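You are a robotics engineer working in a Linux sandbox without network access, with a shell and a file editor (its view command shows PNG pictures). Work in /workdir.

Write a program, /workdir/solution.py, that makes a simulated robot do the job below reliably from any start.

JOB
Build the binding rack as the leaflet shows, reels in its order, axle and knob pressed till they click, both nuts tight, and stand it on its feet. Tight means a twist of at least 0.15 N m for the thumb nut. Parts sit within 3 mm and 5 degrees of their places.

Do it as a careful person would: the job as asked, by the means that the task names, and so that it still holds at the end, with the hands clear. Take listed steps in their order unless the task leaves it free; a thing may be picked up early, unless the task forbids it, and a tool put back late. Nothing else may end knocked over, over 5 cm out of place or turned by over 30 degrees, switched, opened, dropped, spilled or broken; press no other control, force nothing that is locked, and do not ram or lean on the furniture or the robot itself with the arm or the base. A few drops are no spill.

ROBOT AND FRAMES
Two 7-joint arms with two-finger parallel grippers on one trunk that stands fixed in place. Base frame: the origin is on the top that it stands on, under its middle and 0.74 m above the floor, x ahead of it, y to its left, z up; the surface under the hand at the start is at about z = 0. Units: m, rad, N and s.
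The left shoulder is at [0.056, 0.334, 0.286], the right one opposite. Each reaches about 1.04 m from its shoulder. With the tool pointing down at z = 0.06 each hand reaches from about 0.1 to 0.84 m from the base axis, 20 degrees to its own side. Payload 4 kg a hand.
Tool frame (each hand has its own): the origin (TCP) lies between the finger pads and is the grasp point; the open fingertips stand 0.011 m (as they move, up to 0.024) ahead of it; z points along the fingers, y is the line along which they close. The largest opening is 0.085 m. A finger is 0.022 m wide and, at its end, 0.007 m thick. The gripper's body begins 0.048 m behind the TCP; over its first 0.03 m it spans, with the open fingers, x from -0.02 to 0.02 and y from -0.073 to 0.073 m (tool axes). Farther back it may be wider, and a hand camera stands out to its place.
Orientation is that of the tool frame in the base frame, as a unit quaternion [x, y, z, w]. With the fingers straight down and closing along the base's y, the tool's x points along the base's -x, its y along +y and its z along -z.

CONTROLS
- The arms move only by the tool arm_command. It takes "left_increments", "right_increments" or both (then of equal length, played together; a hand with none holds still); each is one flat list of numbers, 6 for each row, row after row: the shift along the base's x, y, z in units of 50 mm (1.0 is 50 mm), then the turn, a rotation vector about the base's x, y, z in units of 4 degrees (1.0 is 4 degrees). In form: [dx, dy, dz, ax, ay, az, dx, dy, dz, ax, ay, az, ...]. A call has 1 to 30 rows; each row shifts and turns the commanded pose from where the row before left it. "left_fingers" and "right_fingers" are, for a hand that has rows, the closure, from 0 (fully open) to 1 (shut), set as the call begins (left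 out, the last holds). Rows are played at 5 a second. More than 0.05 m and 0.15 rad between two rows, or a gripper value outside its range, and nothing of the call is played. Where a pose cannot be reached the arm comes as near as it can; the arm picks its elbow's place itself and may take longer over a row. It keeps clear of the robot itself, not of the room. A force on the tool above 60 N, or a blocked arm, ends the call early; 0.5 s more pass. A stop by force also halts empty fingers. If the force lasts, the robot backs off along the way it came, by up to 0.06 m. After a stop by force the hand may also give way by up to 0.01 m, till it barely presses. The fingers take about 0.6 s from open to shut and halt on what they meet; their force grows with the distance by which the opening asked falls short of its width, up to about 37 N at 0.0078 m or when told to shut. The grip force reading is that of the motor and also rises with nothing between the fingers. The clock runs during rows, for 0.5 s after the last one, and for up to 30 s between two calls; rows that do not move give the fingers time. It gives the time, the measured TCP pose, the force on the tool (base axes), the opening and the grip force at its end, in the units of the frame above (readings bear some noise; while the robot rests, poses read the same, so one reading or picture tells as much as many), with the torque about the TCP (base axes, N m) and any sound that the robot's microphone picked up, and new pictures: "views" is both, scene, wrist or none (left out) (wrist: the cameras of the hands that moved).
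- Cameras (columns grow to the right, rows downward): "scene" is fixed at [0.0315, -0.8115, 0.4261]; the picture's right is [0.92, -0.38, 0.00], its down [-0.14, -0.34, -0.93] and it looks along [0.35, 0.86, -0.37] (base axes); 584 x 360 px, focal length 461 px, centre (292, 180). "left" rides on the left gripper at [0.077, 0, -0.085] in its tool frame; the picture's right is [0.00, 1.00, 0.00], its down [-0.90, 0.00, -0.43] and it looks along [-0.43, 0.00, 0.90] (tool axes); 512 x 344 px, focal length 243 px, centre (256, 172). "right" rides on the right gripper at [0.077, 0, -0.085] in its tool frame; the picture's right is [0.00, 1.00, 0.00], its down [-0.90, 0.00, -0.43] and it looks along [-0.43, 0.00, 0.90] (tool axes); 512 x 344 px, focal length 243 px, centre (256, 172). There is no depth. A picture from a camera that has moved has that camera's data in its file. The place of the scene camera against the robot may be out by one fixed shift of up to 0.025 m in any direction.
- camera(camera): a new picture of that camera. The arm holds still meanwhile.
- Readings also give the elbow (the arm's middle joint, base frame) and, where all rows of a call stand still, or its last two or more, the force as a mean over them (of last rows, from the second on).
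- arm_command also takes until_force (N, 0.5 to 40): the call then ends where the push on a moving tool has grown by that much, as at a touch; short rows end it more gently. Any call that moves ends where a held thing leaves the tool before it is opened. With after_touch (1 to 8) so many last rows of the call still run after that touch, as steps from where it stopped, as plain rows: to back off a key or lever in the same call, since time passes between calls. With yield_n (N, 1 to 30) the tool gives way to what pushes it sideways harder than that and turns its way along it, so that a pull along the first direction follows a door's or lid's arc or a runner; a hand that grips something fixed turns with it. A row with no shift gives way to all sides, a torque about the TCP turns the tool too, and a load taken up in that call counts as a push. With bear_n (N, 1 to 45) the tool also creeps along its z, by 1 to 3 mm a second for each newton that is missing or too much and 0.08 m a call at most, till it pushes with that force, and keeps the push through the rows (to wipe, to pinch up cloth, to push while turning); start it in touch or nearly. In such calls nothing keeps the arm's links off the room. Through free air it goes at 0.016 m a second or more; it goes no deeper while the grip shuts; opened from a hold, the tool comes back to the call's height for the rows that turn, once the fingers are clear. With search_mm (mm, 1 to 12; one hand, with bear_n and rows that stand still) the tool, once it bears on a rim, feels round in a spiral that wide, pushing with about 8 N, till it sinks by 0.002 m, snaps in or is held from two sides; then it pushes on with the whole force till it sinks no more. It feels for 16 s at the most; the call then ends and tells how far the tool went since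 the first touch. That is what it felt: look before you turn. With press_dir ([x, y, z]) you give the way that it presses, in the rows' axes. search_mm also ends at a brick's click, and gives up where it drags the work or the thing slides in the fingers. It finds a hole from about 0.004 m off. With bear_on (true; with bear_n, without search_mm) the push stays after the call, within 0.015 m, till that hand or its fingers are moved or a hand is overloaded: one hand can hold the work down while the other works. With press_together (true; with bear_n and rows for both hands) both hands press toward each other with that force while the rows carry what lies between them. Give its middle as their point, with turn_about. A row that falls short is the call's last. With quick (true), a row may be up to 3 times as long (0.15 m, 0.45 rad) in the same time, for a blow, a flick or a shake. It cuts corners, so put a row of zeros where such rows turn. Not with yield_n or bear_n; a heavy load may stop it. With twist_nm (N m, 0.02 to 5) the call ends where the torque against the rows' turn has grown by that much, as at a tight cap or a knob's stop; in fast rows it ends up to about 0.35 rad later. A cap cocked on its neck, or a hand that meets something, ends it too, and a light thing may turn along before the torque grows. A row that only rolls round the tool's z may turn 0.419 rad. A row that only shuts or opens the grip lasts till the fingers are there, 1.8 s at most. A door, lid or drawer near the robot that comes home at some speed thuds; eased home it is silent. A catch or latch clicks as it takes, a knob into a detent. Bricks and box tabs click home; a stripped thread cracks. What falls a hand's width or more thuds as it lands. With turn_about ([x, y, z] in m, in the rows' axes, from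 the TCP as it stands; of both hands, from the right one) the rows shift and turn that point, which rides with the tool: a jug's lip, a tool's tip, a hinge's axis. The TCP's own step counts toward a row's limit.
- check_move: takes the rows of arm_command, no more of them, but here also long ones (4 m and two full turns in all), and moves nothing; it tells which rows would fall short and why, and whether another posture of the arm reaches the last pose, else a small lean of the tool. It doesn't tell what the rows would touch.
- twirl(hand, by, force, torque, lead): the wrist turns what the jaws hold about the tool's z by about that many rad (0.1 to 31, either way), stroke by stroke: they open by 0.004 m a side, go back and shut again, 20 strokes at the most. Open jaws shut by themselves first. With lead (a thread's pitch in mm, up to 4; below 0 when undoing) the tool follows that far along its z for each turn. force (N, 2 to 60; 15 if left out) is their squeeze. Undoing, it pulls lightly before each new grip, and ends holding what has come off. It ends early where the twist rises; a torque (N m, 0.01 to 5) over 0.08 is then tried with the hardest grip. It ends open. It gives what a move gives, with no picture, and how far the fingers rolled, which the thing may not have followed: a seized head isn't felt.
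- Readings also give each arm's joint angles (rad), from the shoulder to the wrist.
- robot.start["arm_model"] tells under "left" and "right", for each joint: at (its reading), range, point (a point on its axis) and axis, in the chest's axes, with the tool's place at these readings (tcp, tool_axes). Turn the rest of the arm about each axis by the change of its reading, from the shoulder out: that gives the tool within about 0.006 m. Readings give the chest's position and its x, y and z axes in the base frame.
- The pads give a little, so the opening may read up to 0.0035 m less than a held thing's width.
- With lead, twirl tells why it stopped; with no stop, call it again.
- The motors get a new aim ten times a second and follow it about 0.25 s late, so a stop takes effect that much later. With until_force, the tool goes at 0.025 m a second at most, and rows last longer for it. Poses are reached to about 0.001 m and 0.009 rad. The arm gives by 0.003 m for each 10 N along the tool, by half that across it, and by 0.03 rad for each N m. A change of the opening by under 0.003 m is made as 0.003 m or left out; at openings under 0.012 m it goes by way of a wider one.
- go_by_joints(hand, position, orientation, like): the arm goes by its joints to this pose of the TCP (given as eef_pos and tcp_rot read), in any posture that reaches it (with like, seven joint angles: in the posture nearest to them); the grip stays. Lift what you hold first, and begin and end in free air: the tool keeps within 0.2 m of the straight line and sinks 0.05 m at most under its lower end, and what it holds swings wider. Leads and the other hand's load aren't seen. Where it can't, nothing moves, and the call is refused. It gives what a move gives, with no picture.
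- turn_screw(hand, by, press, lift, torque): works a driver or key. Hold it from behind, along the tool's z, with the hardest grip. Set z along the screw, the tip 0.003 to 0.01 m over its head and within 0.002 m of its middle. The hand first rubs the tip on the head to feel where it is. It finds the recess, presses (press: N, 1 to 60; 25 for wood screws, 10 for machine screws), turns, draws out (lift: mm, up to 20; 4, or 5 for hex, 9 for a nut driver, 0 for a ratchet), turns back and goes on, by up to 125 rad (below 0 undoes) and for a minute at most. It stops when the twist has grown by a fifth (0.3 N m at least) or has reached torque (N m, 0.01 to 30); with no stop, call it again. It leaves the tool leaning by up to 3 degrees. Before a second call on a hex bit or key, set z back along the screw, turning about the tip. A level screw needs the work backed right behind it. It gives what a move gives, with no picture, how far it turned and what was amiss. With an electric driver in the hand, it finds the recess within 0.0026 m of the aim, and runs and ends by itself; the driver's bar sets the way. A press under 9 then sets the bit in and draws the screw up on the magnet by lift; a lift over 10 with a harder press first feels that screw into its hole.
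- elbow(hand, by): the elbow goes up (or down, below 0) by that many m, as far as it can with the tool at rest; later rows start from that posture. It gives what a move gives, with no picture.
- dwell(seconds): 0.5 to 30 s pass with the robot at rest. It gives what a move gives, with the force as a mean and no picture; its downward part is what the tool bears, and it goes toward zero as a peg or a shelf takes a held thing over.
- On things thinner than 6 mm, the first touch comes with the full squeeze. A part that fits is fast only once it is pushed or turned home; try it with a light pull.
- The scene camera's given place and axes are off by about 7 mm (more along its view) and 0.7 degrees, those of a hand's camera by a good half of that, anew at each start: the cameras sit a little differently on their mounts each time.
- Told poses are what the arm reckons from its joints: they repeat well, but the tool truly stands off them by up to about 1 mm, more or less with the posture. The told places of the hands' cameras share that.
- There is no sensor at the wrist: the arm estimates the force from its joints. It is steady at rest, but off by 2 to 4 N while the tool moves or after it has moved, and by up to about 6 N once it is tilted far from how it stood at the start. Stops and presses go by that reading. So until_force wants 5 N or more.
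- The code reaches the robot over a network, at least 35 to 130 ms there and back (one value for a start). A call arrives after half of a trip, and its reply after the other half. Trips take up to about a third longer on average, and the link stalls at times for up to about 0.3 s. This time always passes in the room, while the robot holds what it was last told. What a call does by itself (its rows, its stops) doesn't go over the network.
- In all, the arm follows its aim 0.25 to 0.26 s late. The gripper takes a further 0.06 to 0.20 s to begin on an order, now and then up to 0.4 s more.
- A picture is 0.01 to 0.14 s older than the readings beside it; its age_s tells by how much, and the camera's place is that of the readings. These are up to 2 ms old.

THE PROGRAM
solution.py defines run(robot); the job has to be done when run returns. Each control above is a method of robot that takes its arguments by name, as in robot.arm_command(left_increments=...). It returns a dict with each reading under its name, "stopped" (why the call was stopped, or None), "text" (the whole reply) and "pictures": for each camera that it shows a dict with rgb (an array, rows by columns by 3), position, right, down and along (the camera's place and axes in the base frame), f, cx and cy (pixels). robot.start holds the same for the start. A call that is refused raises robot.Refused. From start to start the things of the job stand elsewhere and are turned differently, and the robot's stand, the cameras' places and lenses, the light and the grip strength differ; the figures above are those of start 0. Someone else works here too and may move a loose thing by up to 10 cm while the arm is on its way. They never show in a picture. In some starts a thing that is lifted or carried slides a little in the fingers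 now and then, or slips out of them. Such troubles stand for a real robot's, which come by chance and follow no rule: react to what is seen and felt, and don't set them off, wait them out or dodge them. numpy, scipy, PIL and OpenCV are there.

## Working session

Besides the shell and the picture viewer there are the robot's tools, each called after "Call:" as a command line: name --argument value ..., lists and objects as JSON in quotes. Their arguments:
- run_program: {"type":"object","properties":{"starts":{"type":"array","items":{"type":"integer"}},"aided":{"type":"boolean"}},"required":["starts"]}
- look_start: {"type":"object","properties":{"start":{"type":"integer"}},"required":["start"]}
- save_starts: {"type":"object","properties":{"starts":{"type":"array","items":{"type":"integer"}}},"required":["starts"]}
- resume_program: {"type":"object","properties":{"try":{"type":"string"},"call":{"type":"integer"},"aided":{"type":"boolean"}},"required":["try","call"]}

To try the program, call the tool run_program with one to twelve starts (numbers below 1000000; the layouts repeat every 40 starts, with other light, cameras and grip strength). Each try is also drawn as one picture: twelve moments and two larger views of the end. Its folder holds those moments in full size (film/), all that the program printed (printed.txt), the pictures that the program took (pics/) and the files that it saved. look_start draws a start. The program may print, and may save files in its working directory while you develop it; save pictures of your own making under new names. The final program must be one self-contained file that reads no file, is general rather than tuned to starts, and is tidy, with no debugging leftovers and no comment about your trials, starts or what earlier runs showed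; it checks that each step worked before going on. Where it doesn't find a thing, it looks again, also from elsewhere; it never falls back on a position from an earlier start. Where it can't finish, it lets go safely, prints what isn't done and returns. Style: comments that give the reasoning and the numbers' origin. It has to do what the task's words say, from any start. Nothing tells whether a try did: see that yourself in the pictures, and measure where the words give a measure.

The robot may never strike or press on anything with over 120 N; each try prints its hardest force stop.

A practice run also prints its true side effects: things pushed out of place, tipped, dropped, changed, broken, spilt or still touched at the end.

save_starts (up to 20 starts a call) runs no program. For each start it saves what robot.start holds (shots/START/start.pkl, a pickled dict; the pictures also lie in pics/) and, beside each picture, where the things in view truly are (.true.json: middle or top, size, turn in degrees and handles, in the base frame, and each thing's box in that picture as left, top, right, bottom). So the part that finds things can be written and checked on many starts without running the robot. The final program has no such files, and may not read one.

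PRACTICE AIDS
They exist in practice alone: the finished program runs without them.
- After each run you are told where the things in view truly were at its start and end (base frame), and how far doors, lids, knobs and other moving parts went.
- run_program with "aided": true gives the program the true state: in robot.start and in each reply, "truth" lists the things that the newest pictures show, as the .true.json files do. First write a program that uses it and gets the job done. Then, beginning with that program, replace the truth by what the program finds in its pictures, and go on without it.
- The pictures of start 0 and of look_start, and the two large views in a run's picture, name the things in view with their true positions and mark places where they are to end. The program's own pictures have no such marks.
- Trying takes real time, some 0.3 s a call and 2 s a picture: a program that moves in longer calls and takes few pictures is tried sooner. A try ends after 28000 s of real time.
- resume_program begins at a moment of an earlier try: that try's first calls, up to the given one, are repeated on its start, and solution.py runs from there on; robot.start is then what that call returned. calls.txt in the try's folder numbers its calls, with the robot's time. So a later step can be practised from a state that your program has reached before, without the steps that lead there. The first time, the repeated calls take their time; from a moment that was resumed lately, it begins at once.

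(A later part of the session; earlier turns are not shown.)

```bash
cd /workdir && cat src/f_fit.py src/g_find.py
```

```text
# --------------------------------------------------------- measuring things by their edges
# How far a thing may be from where it is thought to be: shifts (m) and turns (rad).
ON_BENCH = np.array([0.02, 0.02, 1e-5, 1e-5, 1e-5, 0.2])
MOUNT_PLAY = np.array([0.004, 0.004, 0.008, 0.007, 0.007, 0.007])


def find_edges(view, points, tangents, out, reach):
    """Search across each outline point for the sharpest change of colour.

    Gives how far outward it lies (px), its contrast, and how many pixels the outline
    would move outward for a shift of the point along each axis.
    """
    camera = view.camera
    local = camera.local(points)
    slope = view.f / local[:, 2, None, None] * (
        camera.R.T[:2] - (local[:, :2] / local[:, 2:])[:, :, None] * camera.R.T[2])
    along = unit(np.einsum('nij,nj->ni', slope, tangents))
    normals = along[:, ::-1] * (1, -1)
    normals *= np.sign(np.einsum('ni,nij,nj->n', normals, slope, out))[:, None]
    steps = np.arange(-reach - 0.75, reach + 0.76, 0.25)
    across = view.project(points)[:, None] + steps[:, None] * normals[:, None]
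    profile = sum(read(view.smooth, across + k * along[:, None]) for k in (-1, 0, 1)) / 3
    change = np.linalg.norm(profile[:, 6:] - profile[:, :-6], axis=2)
    steps = steps[3:-3]
    best = (change * np.exp(-0.5 * (steps / reach) ** 2)).argmax(1)
    # The middle of the peak's upper half is steadier than its very top.
    peak = change[np.arange(len(best)), best]
    mass = np.maximum(change - 0.6 * peak[:, None], 0) * (np.abs(steps - steps[best, None]) <= 1.5) + 1e-9
    contrast = peak * ((best > 0) & (best < len(steps) - 1))
    return mass @ steps / mass.sum(1), contrast, np.einsum('ni,nij->nj', normals, slope)


def pad_outline(view):
    """The far edges and the tips of the finger pads, in the form of Thing.outline."""
    tip, half = finger_reach(view.opening) - 0.0004, FINGER_HALF - 0.0002
    edges = [(line((-half, y, tip - 0.005), (-half, y, tip - 0.026), 0.003), Z, -X) for y in (-1, 1)]
    edges += [(line((-0.007, y, tip), (0.007, y, tip), 0.002), X, Z) for y in (-1, 1)]
    points, tangents, out = (np.vstack([np.broadcast_to(edge[k], edge[0].shape) for edge in edges])
                             for k in range(3))
    return view.tool.at(points * (1, view.opening / 2, 1)), tangents @ view.tool.R.T, out @ view.tool.R.T


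def fit(views, things, scene, play=ON_BENCH, tool=None, reaches=(8, 5, 3, 2, 2), calibrate=False):
    """Move things, with their riders, till their outlines lie on the edges in the views.

    scene is all that may hide them. play says how freely each thing moves along and about
    the base's axes, or those of the tool that holds it. With calibrate, the cameras' mounts
    are fitted too: far things tell their turn, and the hand's own pads their shift. Gives
    for each thing the number of outline points in view, and the share that lie on an edge.
    """
    axes = tool.R if tool else np.eye(3)
    pivots = [tool.p if tool else thing.middle for thing in things]
    spheres = {t: t.balls() for t in scene if not t.lost}
    pieces = [(k, piece, np.vstack([np.zeros((0, 4))] + [
                  spheres[t] for t in spheres if t not in (piece, piece.carrier)]))
              for k, thing in enumerate(things) for piece in [thing, *thing.riders]]
    pieces += [(-1, None, None)] * calibrate
    mounts = list({id(view.mount): view.mount for view in views}.values()) if calibrate else []
    # Blur makes outlines look a little wide or narrow: a seventh unknown for each thing.
    spread = np.concatenate([np.append(play, 0.5)] * len(things) + [MOUNT_PLAY] * len(mounts))
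    total = np.concatenate([np.zeros(7 * len(things))] + mounts)

    def equations(view, reach, k, piece, hiding):
        """Gains, misses, weights and owners for a piece of thing k in one view; k = -1 is the pads."""
        camera = view.camera
        edges = pad_outline(view) if k < 0 else piece.outline(camera.p)
        seen = slice(None) if k < 0 else view.sees(edges[0], hiding, border=reach + 2)
        points, tangents, out = (a[seen] for a in edges)
        if len(points) < 4:
            return None
        miss, contrast, gain = find_edges(view, points, tangents, out, reach * (2 if k < 0 else 1))
        J = np.zeros((len(points), len(total)))
        if k >= 0:
            J[:, 7 * k:7 * k + 7] = np.hstack(
                [gain @ axes, np.cross(points - pivots[k], gain) @ axes, np.ones((len(points), 1))])
            miss = miss - total[7 * k + 6]
        for m, mount in enumerate(mounts):
            if mount is view.mount:
                J[:, 7 * len(things) + 6 * m:][:, :6] = -np.hstack(
                    [gain @ camera.R, np.cross(points - camera.p, gain) @ camera.R])
        return J, miss, np.clip((contrast - 3) / 12, 0, 1), np.full(len(points), k)

    for reach in reaches:
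        parts = list(filter(None, (equations(view, reach, *piece) for view in views for piece in pieces)))
        if not parts:
            return [(0, 0.0)] * len(things)
        J, miss, weight, owner = map(np.concatenate, zip(*parts))
        step = np.zeros(len(total))
        for scale in np.geomspace(reach, 0.2 * reach, 6):
            robust = weight / (1 + ((miss - J @ step) / scale) ** 2)
            step = np.linalg.solve(J.T @ (robust[:, None] * J) + np.diag(spread ** -2),
                                   J.T @ (robust * miss) - total / spread ** 2)
        total += step
        for k, (thing, pivot) in enumerate(zip(things, pivots)):
            shift, spin = axes @ step[7 * k:7 * k + 3], from_rotvec(axes @ step[7 * k + 3:7 * k + 6])
            thing.pose = Pose(pivot + shift, spin) @ thing.pose.moved(-pivot)
            pivots[k] = pivot + shift
        for m, mount in enumerate(mounts):
            mount += step[7 * len(things) + 6 * m:][:6]
    on_edge = (np.abs(miss - J @ step) < 0.8) & (weight > 0.25)
    return [((owner == k).sum(), on_edge[owner == k].sum() / max((owner == k).sum(), 1))
            for k in range(len(things))]


def refit(views, thing, scene, plays=(ON_BENCH,), tool=None):
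    """Correct one thing's pose, if most of its outline is found; None if too little is in view.

    A wide search can latch onto a neighbour's edge and a narrow one fall short, so several
    are tried. A wider search, or more play, has to do clearly better to count.
    """
    before = best = thing.pose
    best_share, most = 0.55, 0
    for play, reaches in itertools.product(plays, ((3, 2, 2), (6, 4, 3, 2), (10, 6, 4, 3, 2))):
        thing.pose = before
        count, share = fit(views, [thing], scene, play, tool, reaches)[0]
        most = max(most, count)
        if count >= 8 and share > best_share:
            best, best_share = thing.pose, share + 0.07
    thing.pose = best
    return best is not before if most >= 8 else None


# ---------------------------------------------------------------- finding things by colour
CELL = 0.002


def balanced(view):
    """The picture with the bench's grey set to 100, whatever the light and the colour cast."""
    _, saturation, bright = hsv(view.smooth[:200:4, ::4])
    grey = view.smooth[:200:4, ::4][(saturation < 0.25) & (bright > 50) & (bright < 200)]
    return view.smooth * (100 / np.median(grey, axis=0) if len(grey) > 200 else 0.85).astype(np.float32)


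class Map:
    """A patch of the bench from above, at height z: the median of the views that see it.

    What stands higher shows at another place in each view, and so drops out.
    """

    def __init__(self, views, low, high, z, hiding):
        self.grid = plane_grid(np.arange(low[0], high[0], CELL), np.arange(low[1], high[1], CELL), z)
        size, hiding, layers = self.grid.shape[1::-1], spheres_of(hiding), []
        coarse = cv2.resize(self.grid, (size[0] // 4, size[1] // 4), interpolation=cv2.INTER_AREA)
        for view in views:
            layers.append(view.sample(self.grid, balanced(view)))
            layers[-1][cv2.resize(view.sees(coarse, hiding).astype(np.float32), size) < 0.99] = np.inf
        layers = np.sort(layers, axis=0)
        count = np.isfinite(layers).sum(0, keepdims=True)
        self.seen = count[0, :, :, 0] > 0
        self.rgb = sum(np.take_along_axis(layers, k.clip(0), 0)[0] for k in ((count - 1) // 2, count // 2)) / 2
        self.rgb[~self.seen] = 100
        self.hue, self.saturation, self.bright = hsv(self.rgb)

    def mean(self, values, stencil):
        """Mean of values under a stencil laid on each cell, and the share of it that is seen."""
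        def under(a):
            return cv2.filter2D(a.astype(np.float32), -1, (stencil / stencil.sum()).astype(np.float32),
                                borderType=cv2.BORDER_CONSTANT)
        share = under(self.seen)
        return under(values * self.seen) / np.maximum(share, 0.01), share

    def match(self, values, inside, outside):
        """How much more of values lies inside a shape than round it; 0 where little is seen."""
        (within, share), (around, _) = self.mean(values, inside), self.mean(values, outside)
        return (within - around) * np.clip(share / 0.8, 0, 1)

    def looks_like(self, thing):
        """How much each cell has the colour of this thing, from 0 to 1."""
        if thing.kind in BOARDS:
            return (self.hue > 15) & (self.hue < 39) & (self.saturation > 0.3) & (self.saturation < 0.75)
        if thing.kind == 'reel':
            return has_colour(self.hue, self.saturation, thing.colour)
        return np.minimum(np.abs(np.log(self.against_bench())).max(2) / 0.35, 1)

    def against_bench(self):
        """Each cell's colour over that of the bench round it, which may lie in shadow."""
        rgb = self.rgb.clip(1, 255)
        return rgb / cv2.medianBlur(rgb.astype(np.uint8), 29)

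    def peaks(self, score, least):
        """Cells of the local best scores, the best first."""
        top, cells = (score == cv2.dilate(score, np.ones((21, 21)))) & (score > least), []
        for cell in sorted(zip(*np.nonzero(top)), key=lambda cell: -score[cell]):
            if all(np.hypot(*np.subtract(cell, better)) > 10 for better in cells):
                cells.append(cell)
        return cells


def ring(inner, outer):
    reach = int(outer / CELL)
    distance = np.hypot(*np.mgrid[-reach:reach + 1, -reach:reach + 1]) * CELL
    return (distance >= inner) & (distance <= outer)


def resting_poses(kind, fallen=False):
    """A thing's attitudes on the bench, over the origin. A fallen one has its own x up."""
    if kind in BOARDS:
        return [lying(0 * Z, yaw) for yaw in np.radians(np.arange(0, 180 if kind == 'holder' else 360, 6))]
    if not fallen:
        return [Pose()]
    radius, height, _ = TURNED[kind]
    side = Pose((height / 2, 0, radius + 0.002 * (kind == 'axle')), turn(Y, -np.pi / 2))
    return [lying(0 * Z, yaw) @ side
            for yaw in np.radians(np.arange(0, 360 if kind == 'axle' else 180, 4 if height > 0.05 else 15))]


def find_shapes(bench, model, poses, least):
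    """Places where the bench shows a thing's shape and colour: (score, thing), the best first."""
    if model.kind in BOARDS:
        shape = BOARDS[model.kind][0]
    else:
        shape = np.vstack([circle(TURNED[model.kind][0], 16, z * Z)[0] for z in (0, model.height)])
    values, reach = bench.looks_like(model), 75
    best, best_pose = np.zeros(values.shape, np.float32), np.zeros(values.shape, int)
    for k, pose in enumerate(poses):
        corners = np.round(pose.at(shape)[:, 1::-1] / CELL + reach).astype(np.int32)
        inside = np.zeros((2 * reach + 1,) * 2, np.uint8)
        cv2.fillPoly(inside, [corners if model.kind in BOARDS else cv2.convexHull(corners)], 1)
        score = bench.match(values, inside, cv2.dilate(inside, ring(0, 0.016).astype(np.uint8)) - inside)
        best_pose[score > best] = k
        best = np.maximum(best, score)
    return [(best[cell], Thing(model.kind, poses[best_pose[cell]].moved(flat(bench.grid[cell])), model.colour))
            for cell in bench.peaks(best, least)]


def has_colour(hue, saturation, colour):
    return (np.abs(hue - REEL_HUES[colour]) < {'red': 13, 'yellow': 9}.get(colour, 25)) & (saturation > 0.3)


def find_reels(bench):
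    found = []
    for colour in REEL_HUES:
        score = bench.match(has_colour(bench.hue, bench.saturation, colour), ring(0.008, 0.027), ring(0.042, 0.054))
        found += [(score[cell], Thing('reel', lying(flat(bench.grid[cell])), colour))
                  for cell in bench.peaks(score, 0.6)]
    return found


def find_small_parts(bench):
    """Spacers, nuts and the knob: spots that differ from the bench round them.

    Against the bench, brass has at least 1.5 times as much green as blue. A spacer has
    at least 1.14 times as much red as green, and the knob is just dark.
    """
    ratio = bench.against_bench()
    score = bench.match(bench.looks_like(Thing('spacer', Pose())), ring(0, 0.011), ring(0.021, 0.029))
    tints = np.dstack([bench.mean(ratio[..., k], ring(0, 0.010))[0] for k in range(3)])
    found = []
    for cell in bench.peaks(score, 0.6):
        red, green, blue = tints[cell]
        if green > 1.35 * blue or green < 0.75:
            kind = 'nut' if green > 1.35 * blue else 'spacer' if red > 1.075 * green else 'knob'
            found.append((score[cell], Thing(kind, lying(flat(bench.grid[cell])))))
    return found


def find_leaflet(views, corner):
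    """Slide the sheet's border along the wall ahead till it is white inside and darker outside."""
    places = plane_grid(corner[0] - np.arange(0.15, 0.30, 0.006),
                        corner[1] - np.arange(0.2, BENCH_WIDTH - 0.2, 0.006)).reshape(-1, 3)
    points, out = border(SHEET_SHAPE, 0.03)
    score = np.zeros(len(places))
    for view in views:
        white = balanced(view).min(2)
        inside, outside = (view.sample(places[:, None] + SHEET.at(points + k * out), white) for k in (-0.007, 0.007))
        score += np.clip(inside - outside, -40, 40).mean(1)
    return Thing('leaflet', lying(places[score.argmax()]))


def read_leaflet(views, leaflet):
    """The reels' colours in their order, or None if the views leave any doubt."""
    sheet, colours = leaflet.pose @ SHEET, list(REEL_HUES)
    spots = sheet.at(np.array(LEAFLET_REELS)[:, None] + [(0, y, 0) for y in (-0.006, 0, 0.006)])
    votes = np.zeros((4, 4))
    for view in views:
        hue, saturation, _ = hsv(view.sample(spots, balanced(view)))
        seen = view.sees(spots) & (sheet.local(view.camera.p)[2] > 0.1)
        for k, colour in enumerate(colours):
            votes[:, k] += (seen & has_colour(hue, saturation + 0.05, colour)).sum(1)
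    first, second = np.sort(votes)[:, :-3:-1].T
    if len(set(votes.argmax(1))) == 4 and (first >= 3 + 2 * second).all():
        return [colours[k] for k in votes.argmax(1)]
    return None


def support(views, thing, scene):
    """The share of a thing's outline that lies on edges just where it is thought to be."""
    with supposing(thing, thing.pose):
        count, share = fit(views, [thing], scene, play=ON_BENCH.clip(max=0.001), reaches=(2.5,))[0]
    return share * min(1, count / 12)


def room_taken(thing, others, gap=0.0):
    """Whether a thing would stand where one of these things, or sets of spheres, is."""
    own = spheres_of([thing, *thing.riders])
    cloud = np.vstack([o if isinstance(o, np.ndarray) else o.balls() for o in others] + [np.zeros((0, 4))])
    apart = np.linalg.norm(own[:, None, :3] - cloud[:, :3], axis=2) - own[:, 3:] - cloud[:, 3]
    return bool((apart < gap).any())


def detect(views, low, high, kinds, known, robot_parts, least_share=0.55):
    """Things of these kinds that stand on the bench between two corners, besides the known.

    Colour proposes them; they count once their outline fits. The likeliest come first.
    """
    tall = [t for t in known if t.height > 0.05 or t.kind in ('frame', 'leaflet')]
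    proposals = []
    if kinds & {'cheek', 'holder', 'reel'}:
        bench = Map(views, low, high, 0.015, tall)
        proposals += find_reels(bench) if 'reel' in kinds else []
        for kind in sorted(kinds & {'cheek', 'holder'}):
            proposals += find_shapes(bench, Thing(kind, Pose()), resting_poses(kind), 0.66)
    if kinds & {'spacer', 'nut', 'knob'}:
        proposals += find_small_parts(Map(views, low, high, 0.008, tall))
    found = {}
    for score, thing in sorted(proposals, key=lambda proposal: -proposal[0]):
        if not room_taken(thing, [*known, *found, robot_parts], -0.012):
            count, share = fit(views, [thing], known, reaches=(6, 4, 3, 2))[0]
            if count >= 12 and share >= least_share:
                found[thing] = score * share
    return sorted(found, key=lambda thing: -found[thing])


def locate(views, low, high, thing, known, robot_parts):
    """Where one missing thing lies between two corners, upright or fallen; None if nowhere."""
    tall = [t for t in known if t.height > 0.05 or t.kind in ('frame', 'leaflet')]
    bench = Map(views, low, high, min(TURNED.get(thing.kind, [BOARD])[0], 0.015), tall)
    best, best_share = None, 0.6
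    for fallen in {'axle': [True]}.get(thing.kind, [False] + [True] * (thing.kind in TURNED)):
        proposals = [found.pose for _, found in find_shapes(bench, thing, resting_poses(thing.kind, fallen), 0.25)
                     if not room_taken(found, [*known, robot_parts], -0.012)]
        for pose, reaches in itertools.product(proposals[:5], ((4, 3, 2), (10, 6, 4, 3, 2))):
            with supposing(thing, pose):
                count, share = fit(views, [thing], known + thing.riders, reaches=reaches)[0]
                if count >= 20 and share > best_share:
                    best, best_share = thing.pose, share
    return best


def identify(views, corner, robot_parts):
    """All things of the job in a set of views, or None; calibrates the cameras on the way."""
    low, high = corner - (BENCH_DEPTH, BENCH_WIDTH), corner - 0.005
    leaflet = find_leaflet(views, corner)
    fit(views, [leaflet], [], reaches=(10, 6, 4))
    large = detect(views, low, high, {'reel', 'cheek', 'holder'}, [leaflet], robot_parts, least_share=0)
    if sorted(t.name for t in large) != sorted(['cheek', 'cheek', 'holder'] + [c + ' reel' for c in REEL_HUES]):
        return None
    fit(views, large, large + [leaflet], reaches=(8, 6, 4, 3), calibrate=True)
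    if fit(views, [leaflet], [], play=ON_BENCH.clip(min=0.002), reaches=(5, 3, 2))[0][1] < 0.5:
        return None
    # Of the two cheeks, the frame is the one with rods.
    frame = max((t for t in large if t.kind == 'cheek'), key=lambda cheek: sum(
        support(views, Thing('rod', cheek.pose @ Pose(rod)), [leaflet]) for rod in RODS))
    frame.kind = frame.name = 'frame'
    # The holder's board looks the same both ways round; the parts on it do not.
    holder = next(t for t in large if t.kind == 'holder')
    holder.pose = max((holder.pose @ lying(0 * Z, yaw) for yaw in (0, np.pi)), key=lambda pose: sum(
        support(views, Thing(kind, pose @ seat), [leaflet]) for kind, seat in HOLDER_SEATS))
    for kind, seat in HOLDER_SEATS:
        Thing(kind, seat).put_on(holder, seat)
    things = [leaflet] + large + holder.riders
    found = detect(views, low, high, {'spacer', 'nut', 'knob'}, things, robot_parts)
    small = [t for kind, count in SMALL_PARTS.items() for t in [t for t in found if t.kind == kind][:count]]
    if len(small) < sum(SMALL_PARTS.values()):
        return None
    fit(views, large + small, things + small, reaches=(4, 3, 2, 2), calibrate=True)
    return things + small
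```

```bash
cd /workdir && cat src/h_look.py src/i_handle.py
```

```text
# ------------------------------------------------------------------- keeping track of things
# A tour of the bench: hand, the point looked at, and the camera's heading in degrees. The
# headings differ widely, which is what tells a camera's mount error from a thing's place.
# The right arm goes first, since the left one may stand close by a wall not yet seen.
TOUR = [('right', (0.42, 0.10), -90), ('right', (0.18, -0.15), 0), ('right', (0.30, -0.45), 90),
        ('right', (0.48, -0.25), -135), ('left', (0.33, 0.0), 90), ('left', (0.13, 0.22), 0),
        ('left', (0.48, 0.36), -90), ('left', (0.20, 0.50), -45)]
# In the fingers a thing can slide along the pads and turn between them, but little else.
# Mostly it has not, and then its place is known better from the taking than one view can tell.
IN_HAND = np.array([[0.0006, 0.0004, 0.0006, 0.005, 0.012, 0.005], [0.005, 0.0005, 0.005, 0.005, 0.15, 0.005]])


class Lookout(Hands):
    """Finds the things of the job, and finds them again."""

    def __init__(self, robot):
        super().__init__(robot)
        self.order, self.homes = None, {}
        self.fixtures = np.vstack([MAST] + [arm.column for arm in self.arms.values()])

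    def all(self, kind):
        return [thing for thing in self.things if thing.kind == kind]

    def look_at(self, hand, point, side, distance=0.52):
        """A view of a point on the bench from about this heading, or None if out of reach."""
        point = np.append(np.minimum(point[:2], self.corner - 0.12), 0)
        sides = side + np.radians([0, 20, -20, 40, -40, 70, -70])
        options = [(cost + 8 * more, poses, tag) for more in (0, 0.06)
                   for cost, poses, tag in self.view_options(point, distance + more, sides, (0.0, 0.25))]
        return self.look(hand) if self.reach(self.ways(hand, options)) else None

    def survey(self):
        """Find the walls and all things, read the leaflet, and calibrate the cameras."""
        views = [self.view(hand, self.robot.start['pictures'][hand]) for hand in HANDS]
        for shift in ((0, 0), (-0.06, 0.06), (0.06, -0.06)):
            for hand, point, side in TOUR:
                self.corner = np.array([old if new is None else new
                                        for old, new in zip(self.corner, find_corner(views))])
                view = self.look_at(hand, np.add(point, shift), np.radians(side) + 8 * shift[0])
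                views += [view] if view else []
            self.things = identify(views, self.corner, self.fixtures) or []
            self.order = self.things and read_leaflet(views, self.all('leaflet')[0])
            if self.order:
                break
            # Something may have been moved meanwhile, so the next tour counts alone.
            views = views[-1:]
        else:
            raise Trouble('not all parts were found, or the leaflet could not be read')
        self.floor = 0.0
        self.find_homes()

    def find_homes(self):
        """Each hand waits high up on its own side, as far out as the wall allows."""
        for hand, sign in zip(HANDS, (1, -1)):
            options = [(10 * k / 8, [Pose(self.arms[hand].shoulder * (1, 1, 0) + 0.25 * level(a) + 0.45 * Z,
                                          tool_axes(a))], None)
                       for k, a in enumerate(sign * np.radians(np.arange(45, -46, -15)))]
            self.homes[hand] = self.ways(hand, options, others=np.zeros((0, 4)))[0]

    def at_home(self, hand):
        """The arm's spheres when it is out of the other one's way."""
        return self.arms[hand].body(self.homes[hand].q, self.opening(hand))

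    def go_home(self, hand):
        if np.abs(self.joints(hand) - self.homes[hand].q).max() > 0.3 and not self.reach([self.homes[hand]]):
            raise Trouble(f'the {hand} arm found no way back')

    def measure(self, view, thing):
        """Correct the pose of a thing that is not held; None if it is out of view."""
        found = refit([view], thing, self.things)
        if found is False:
            thing.lost = True
            raise Trouble(f'the {thing.name} is no longer where it was')
        return found

    def measure_hold(self, view, hand):
        """Correct the pose of the held thing in the fingers, where it shows."""
        thing, tool = self.held[hand], self.pose(hand)
        refit([view], thing, [], IN_HAND, tool)
        self.hold[hand] = tool.inverse() @ thing.pose

    def free_hands(self, point):
        """The empty hands, the one on this point's side first."""
        return [hand for hand in HANDS[::1 if point[1] > 0 else -1] if self.held[hand] is None]

    def look_round(self, point, distance, count=3):
        """Views of a point from headings that lie at least 60 degrees apart."""
        views = []
        for hand in self.free_hands(point):
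            self.go_home(other(hand))
            self.set_opening(hand, FULL_OPENING)
            options = [(2 * abs(lean) + 8 * more, poses, None) for more in (0, 0.08) for lean in (0.0, 0.3, -0.3)
                       for _, poses, _ in self.view_options(
                           point, distance + more, np.radians(np.arange(0, 360, 30)), [lean])]
            while len(views) < count:
                fresh = [option for option in options
                         if all(abs(wrap(option[1][0].yaw - view.tool.yaw)) > 1 for view in views)]
                if not self.reach(self.ways(hand, fresh)):
                    break
                views.append(self.look(hand))
            if len(views) == count:
                break
        return views

    def searches(self, point):
        """Ever wider searches round a point, as views and the corners of what they cover."""
        low, high = self.corner - (BENCH_DEPTH, BENCH_WIDTH), self.corner - 0.005
        point = np.append(point[:2].clip(low + 0.05, high - 0.05), 0.02)
        for distance, reach in ((0.34, 0.17), (0.5, 0.4)):
            yield self.look_round(point, distance), (point[:2] - reach).clip(min=low), (point[:2] + reach).clip(max=high)
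        views = []
        for hand, spot, side in TOUR:
            hand = hand if self.held[hand] is None else other(hand)
            self.go_home(other(hand))
            views += filter(None, [self.look_at(hand, spot, np.radians(side), 0.46)])
        yield views, low, high

    def find(self, thing, places):
        """Find a lost thing, at one of these places (carrier, seat) or else on the bench."""
        known = [t for t in self.things if not t.lost and t.carrier is not thing]
        last = thing.pose
        # While something tall is astray, the hands stay above it.
        self.floor = 0.23 if thing.kind in ('frame', 'holder') else 0.0
        for views, low, high in self.searches(thing.middle):
            shares = []
            for carrier, seat in places:
                thing.put_on(carrier, seat)
                refit(views, carrier or thing, known + thing.riders)
                shares.append((support(views, thing, known + thing.riders), carrier, thing.seat))
            share, carrier, seat = max(shares, key=lambda entry: entry[0], default=(0, None, None))
            thing.put_on(None, last)
            if share < 0.6:
                carrier, seat = None, locate(views, low, high, thing, known, self.fixtures) if views else None
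            if seat:
                thing.put_on(carrier, seat)
                thing.lost, self.floor = False, 0.0
                return
        raise Trouble(f'the {thing.name} is nowhere to be seen')


# ----------------------------------------------------------------------- taking and placing
# How far above a thing's underside the fingertips end. The axle is held so deep that the
# palm is right over its end, and can push it.
GRIP_LOW = {'spacer': 0.0018, 'reel': 0.005, 'sleeve': 0.060, 'nut': 0.003, 'knob': 0.005,
            'axle': 0.143, 'frame': 0.0025, 'cheek': 0.0025}
# Leans of the hand in degrees, first the usual ones. At 38 the wrist clears the shaft while
# the camera, underneath, still clears the bench. Below 0 the camera is on top.
USUAL_LEANS = {'axle': (0,), 'cheek': (0, 25, -25)}
MORE_LEANS = (48, 20, -20, -40, -60)
SPARE_OPENING = 0.014
TOUCH = 7.0      # N; the force reading is off by up to 4 N while the arm moves


class Grip:
    """One way for the fingers to hold a thing: the tool's pose in the thing's own frame.

    The upright through point runs through the middle of the pads' square ends.
    """

    def __init__(self, kind, lean, point=(0, 0, 0), side=0, width=None, low=None):
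        self.lean, self.width = np.radians(lean), width or 2 * TURNED[kind][0]
        R = tool_axes(np.radians(side), self.lean)
        height = (low or GRIP_LOW[kind]) + FINGER_HALF * (np.cos(self.lean) + abs(np.sin(self.lean)))
        self.pose = Pose(point + height * Z - R[:, 2] * (finger_reach(self.width) - FINGER_HALF), R)
        self.opening = self.width + SPARE_OPENING


def grips(thing, leans):
    """Round parts are taken across; the cheek across its stem, or across one end of its bar."""
    if thing.kind == 'cheek':
        stem = [((0, -0.035, 0), side, 2 * STEM_HALF) for side in (90, -90)]
        bar = [((x, RODS[0, 1], 0), side, BAR_TOP - FOOT) for x in (-0.038, 0.038) for side in (0, 180)]
        return [Grip('cheek', lean, *place) for lean in leans for place in stem + bar]
    if not thing.fallen:
        return [Grip(thing.kind, lean) for lean in leans]
    # On a fallen part the pads' corners (16 mm from their middle) have to stay off the bench.
    # That leaves a flat ring little pad, unless they reach past its underside.
    point = max(0, 0.0172 - TURNED[thing.kind][0]) * X
    low = {'spacer': -0.003, 'nut': -0.002, 'knob': 0.001, 'axle': 0.1}.get(thing.kind)
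    return [Grip(thing.kind, lean, point, low=low) for lean in leans if lean > 30]


def spins(kind):
    """The turns about its axis that leave a thing as it is."""
    return [lying(0 * Z, yaw) for yaw in np.radians(np.arange(0, 360, 15) if kind in TURNED else [0])]


def backward(tool):
    """The level part of the way from the fingers to the wrist."""
    return flat(-tool.R[:, 2])


class Place:
    """Where a part is to go: a seat on a carrier, or (None) a pose on the bench.

    rise is how far over that seat it meets the shaft or hole that it goes onto. It is
    there once it has come down to within slack of the seat.
    """

    def __init__(self, carrier, seat, rise=0.0, slack=0.008):
        self.carrier, self.seat, self.rise, self.slack = carrier, seat, rise, slack

    @property
    def pose(self):
        return self.carrier.pose @ self.seat if self.carrier else self.seat


class Handler(Lookout):
    """Takes parts up and puts them down, looking before each touch."""

    def take_ways(self, hand, thing, grip):
        """Ways through a pose to look from, one just over the thing, and the grip."""
        alike = spins(thing.kind)
        if thing.fallen:
            alike = [Pose()] + [Pose(thing.height * Z, turn(X, np.pi))] * (thing.kind != 'axle')
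        options = []
        for spin in alike:
            at = thing.pose @ spin @ grip.pose
            near = at.raised(0.045)
            options.append((0, [near.moved(0.085 * Z + 0.05 * backward(at)), near, at], grip))
            if thing.carrier is None and at.R[2, 2] > -0.9:
                # Under something, or close by it, the hand comes in at a slant.
                near = at.moved(0.012 * Z)
                options.append((0.6, [near.moved(-0.12 * at.R[:, 2]), near, at], grip))
        return self.ways(hand, options, opening=grip.opening, load=(thing, grip.pose.inverse()),
                         mate=thing.carrier, others=self.at_home(other(hand)))

    def put_ways(self, hand, thing, hold, opening, place):
        """Ways through a pose to look from, one over the place, and the place itself."""
        options = []
        for spin in spins(thing.kind):
            at = place.pose @ spin @ hold.inverse()
            near = at.raised(place.rise + 0.012)
            for cost, back in ((0, 0.12), (0.5, 0.03)):
                options.append((cost, [near.moved(0.025 * Z + back * backward(at)), near, at], None))
        return self.ways(hand, options, opening=opening, load=(thing, hold), mate=place.carrier,
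                         others=self.at_home(other(hand)))

    def plans(self, parts, place):
        """(cost, part, ways to take it) for each grip that also serves at the place, the best first."""
        plans, puts = [], {}
        for leans in (USUAL_LEANS.get(parts[0].kind, (38, 0)), MORE_LEANS):
            for hand, part in itertools.product(HANDS, parts):
                for k, grip in enumerate(grips(part, leans)):
                    key = hand, leans, k, part.fallen
                    if key not in puts:
                        puts[key] = self.put_ways(hand, part, grip.pose.inverse(), grip.opening, place)
                    ways = puts[key] and self.take_ways(hand, part, grip)
                    if ways:
                        plans.append((puts[key][0].cost + ways[0].cost + abs(grip.lean) + part.fallen, part, ways))
            if plans:
                break
        return sorted(plans, key=lambda plan: plan[0])

    def approach(self, ways):
        """Bring an empty hand to the start of one of its ways, with the other one out of the way."""
        hand = ways[0].hand
        self.go_home(other(hand))
        self.set_opening(hand, ways[0].tag.opening)
        return self.reach(ways)

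    def fetch(self, plans):
        """Take a part by the best plan that a path leads to; gives the hand, or None."""
        for _, part, ways in plans[:5]:
            way = self.approach(ways)
            if way:
                self.take(part, way)
                return way.hand
        return None

    def take(self, thing, way):
        hand, grip, expected = way.hand, way.tag, thing.pose
        self.way_out[hand] = grip.opening, way.poses[1].p[2], way.poses[0]
        for stage in (1, 2):
            self.measure(self.look(hand), thing)
            if thing.pose.distance(expected)[0] > 0.012:
                raise Trouble(f'the {thing.name} has been moved')
            # A round part that stands has no heading of its own to follow.
            pose = thing.pose if thing.fallen or thing.kind in BOARDS else Pose(thing.pose.p, expected.R)
            _, near, at = (pose @ expected.inverse() @ planned for planned in way.poses)
            self.move(hand, near if stage == 1 else at.raised(0.012))
        if self.move(hand, at, step=0.004, touch=TOUCH + 3):
            thing.lost = True
            raise Trouble(f'the fingers met something at the {thing.name}')
        self.settle(hand, at)
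        self.close_on(hand, thing, grip)
        thing.put_on(None, at @ grip.pose.inverse())
        self.held[hand], self.hold[hand] = thing, self.pose(hand).inverse() @ thing.pose
        self.withdraw(hand)

    def close_on(self, hand, thing, grip):
        self.set_opening(hand, 0)
        thing.gripped = self.opening(hand)
        if not -0.004 < thing.gripped - grip.width < 0.003:
            thing.lost = True
            raise Trouble(f'the fingers did not close on the {thing.name}')

    def tool_for(self, hand, target):
        """The tool's pose, nearest to how it stands, that has the held thing at a target."""
        thing = self.held[hand]
        R = swing(thing.pose.R[:, 2], target.R[:, 2]) @ thing.pose.R if thing.kind in TURNED else target.R
        return Pose(target.p, R) @ self.hold[hand].inverse()

    def bring(self, hand, place):
        """Carry the held part to where it can be lowered onto a place, and measure both."""
        thing = self.held[hand]
        opening = thing.gripped + SPARE_OPENING
        self.go_home(other(hand))
        for _ in range(3):
            hold, target = self.hold[hand], place.pose
            way = self.reach(self.put_ways(hand, thing, hold, opening, place))
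            if not way:
                raise Trouble(f'no free way leads to the place for the {thing.name}')
            view = self.look(hand)
            self.measure_hold(view, hand)
            if place.carrier:
                self.measure(view, place.carrier)
            # The way holds good for small changes only.
            changes = np.array([hold.distance(self.hold[hand]), target.distance(place.pose)])
            if (changes < (0.005, 0.06)).all():
                break
        self.way_out[hand] = opening, way.poses[1].p[2], way.poses[0]

    def lower(self, hand, place):
        """Lower the held part onto a place until it rests there, feeling for the way in."""
        self.bring(hand, place)
        thing, target = self.held[hand], place.pose
        at = self.tool_for(hand, target)
        self.move(hand, at.raised(place.rise + 0.012))
        self.settle(hand, at.raised(place.rise + 0.005), self.hold[hand].p)
        for _ in range(6):
            down = thing.pose.p[2] - target.p[2] + 0.008
            if not self.move(hand, self.pose(hand).raised(-down), step=0.005, touch=TOUCH):
                raise Trouble(f'nothing was felt under the {thing.name}')
            short = thing.pose.p[2] - target.p[2]
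            if short < place.slack:
                return
            if not place.rise or short > place.rise + 0.01 or not self.feel_in(hand, short > place.rise - 0.006):
                break
        raise Trouble(f'the {thing.name} does not go onto its place')

    def feel_in(self, hand, on_top):
        """Hop the held part about on the rim that stopped it; tells whether it sank in.

        The doubt about the hole is a cloud of guesses. A miss discounts those near it, and
        the next hop aims where most are left. On top of a shaft, aims were off by 1.2 mm
        along the camera's heading and 0.6 mm across it, and a hole takes from 0.8 mm off.
        Farther down, at the shoulder under a rod's thread, there is less of both.
        """
        thing = self.held[hand]
        rim, yaw = thing.middle, thing.pose.yaw
        # The cheek's turn counts by how far it moves its holes.
        lever = RODS[1, 0] if thing.kind == 'cheek' else 0.0
        spread, catch = ((0.0016, 0.001, 0.013 * lever), 0.0008) if on_top else ((0.0007, 0.0007, 0.008 * lever), 0.0005)
        guesses = lying(0 * Z, self.pose(hand).yaw).at(np.random.default_rng(0).normal(size=(1500, 3)) * spread)
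        near, odds = np.linalg.norm(guesses[:, None] - guesses, axis=2) < catch, np.ones(len(guesses))
        for hop in range(24):
            here = flat(thing.middle - rim) + wrap(thing.pose.yaw - yaw) * lever * Z
            odds[np.linalg.norm(guesses - here, axis=1) < catch] *= 0.1
            change = guesses[(near @ odds).argmax()] - here
            spin = change[2] / lever * Z if lever else 0 * Z
            shift = flat(change) + np.cross(spin, self.pose(hand).p - thing.middle)
            # Aiming 2.5 mm under the rim presses on it with some 6 N.
            rows = np.outer([0.004 if hop else 0.0015, 0.002, 0, -0.004, -0.002, 0], [0, 0, 1, 0, 0, 0])
            rows[1] += [*shift, *spin]
            stopped = self.rows(hand, rows)
            self.check_hold(hand)
            if stopped or thing.middle[2] < rim[2] - 0.0014:
                return not stopped
        return False

    def let_go(self, hand, place):
        thing = self.held[hand]
        self.held[hand] = None
        thing.put_on(place.carrier, place.seat)
        self.withdraw(hand)

    def free_poses(self, thing):
        """Empty places for a thing in the part of the bench that is easy to work on, the best first."""
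        others = np.vstack([self.fixtures, spheres_of(
            t for t in self.things if t is not thing and t.carrier is not thing and not t.lost)])
        others = others[others[:, 2] < TIP_Z + 0.05]
        yaws = np.radians(np.arange(0, 360, 45)) if thing.kind in BOARDS else [0]
        middle, own = flat(thing.pose.local(thing.middle)), own_balls(thing.kind)[::3]
        ranked = []
        for spot, yaw in itertools.product(plane_grid(np.arange(0.2, 0.5, 0.04),
                                                      np.arange(-0.3, 0.4, 0.05)).reshape(-1, 3), yaws):
            pose = lying(spot, yaw) @ Pose(-middle)
            apart = np.linalg.norm(pose.at(own[:, :3])[:, None, :2] - others[:, :2], axis=2)
            gap = min((apart - own[:, 3:] - others[:, 3]).min(), (self.corner - spot[:2]).min() - 0.1)
            if gap > 0.015:
                # Room round it counts most; the frame should not be moved far either.
                effort = np.dot(thing.pose.distance(pose), (1, 0.04)) * (thing.kind == 'frame')
                ranked.append((np.linalg.norm(spot - (0.33, 0.03, 0)) - 3 * min(gap, 0.09) + effort, pose))
        poses = []
        for _, pose in sorted(ranked, key=lambda entry: entry[0]):
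            if all(np.dot(pose.distance(better), (1, 0.1)) > 0.06 for better in poses):
                poses.append(pose)
        return poses

    def put_down(self, hand):
        """Get rid of the held part: back into the holder, or onto a free spot."""
        thing, holder = self.held[hand], self.all('holder')[0]
        places = [Place(holder, seat, AXLE_STUB if kind == 'axle' else PEG_TOP - HOLDER_H, 0.006)
                  for kind, seat in HOLDER_SEATS if kind == thing.kind
                  and all(rider.seat.distance(seat)[0] > 0.01 for rider in holder.riders)]
        places += [Place(None, pose) for pose in self.free_poses(thing)[:20] if thing.kind != 'axle']
        for place in places:
            if self.put_ways(hand, thing, self.hold[hand], thing.gripped + SPARE_OPENING, place):
                self.lower(hand, place)
                return self.let_go(hand, place)
        raise Trouble(f'there is no place to put the {thing.name} down')
```

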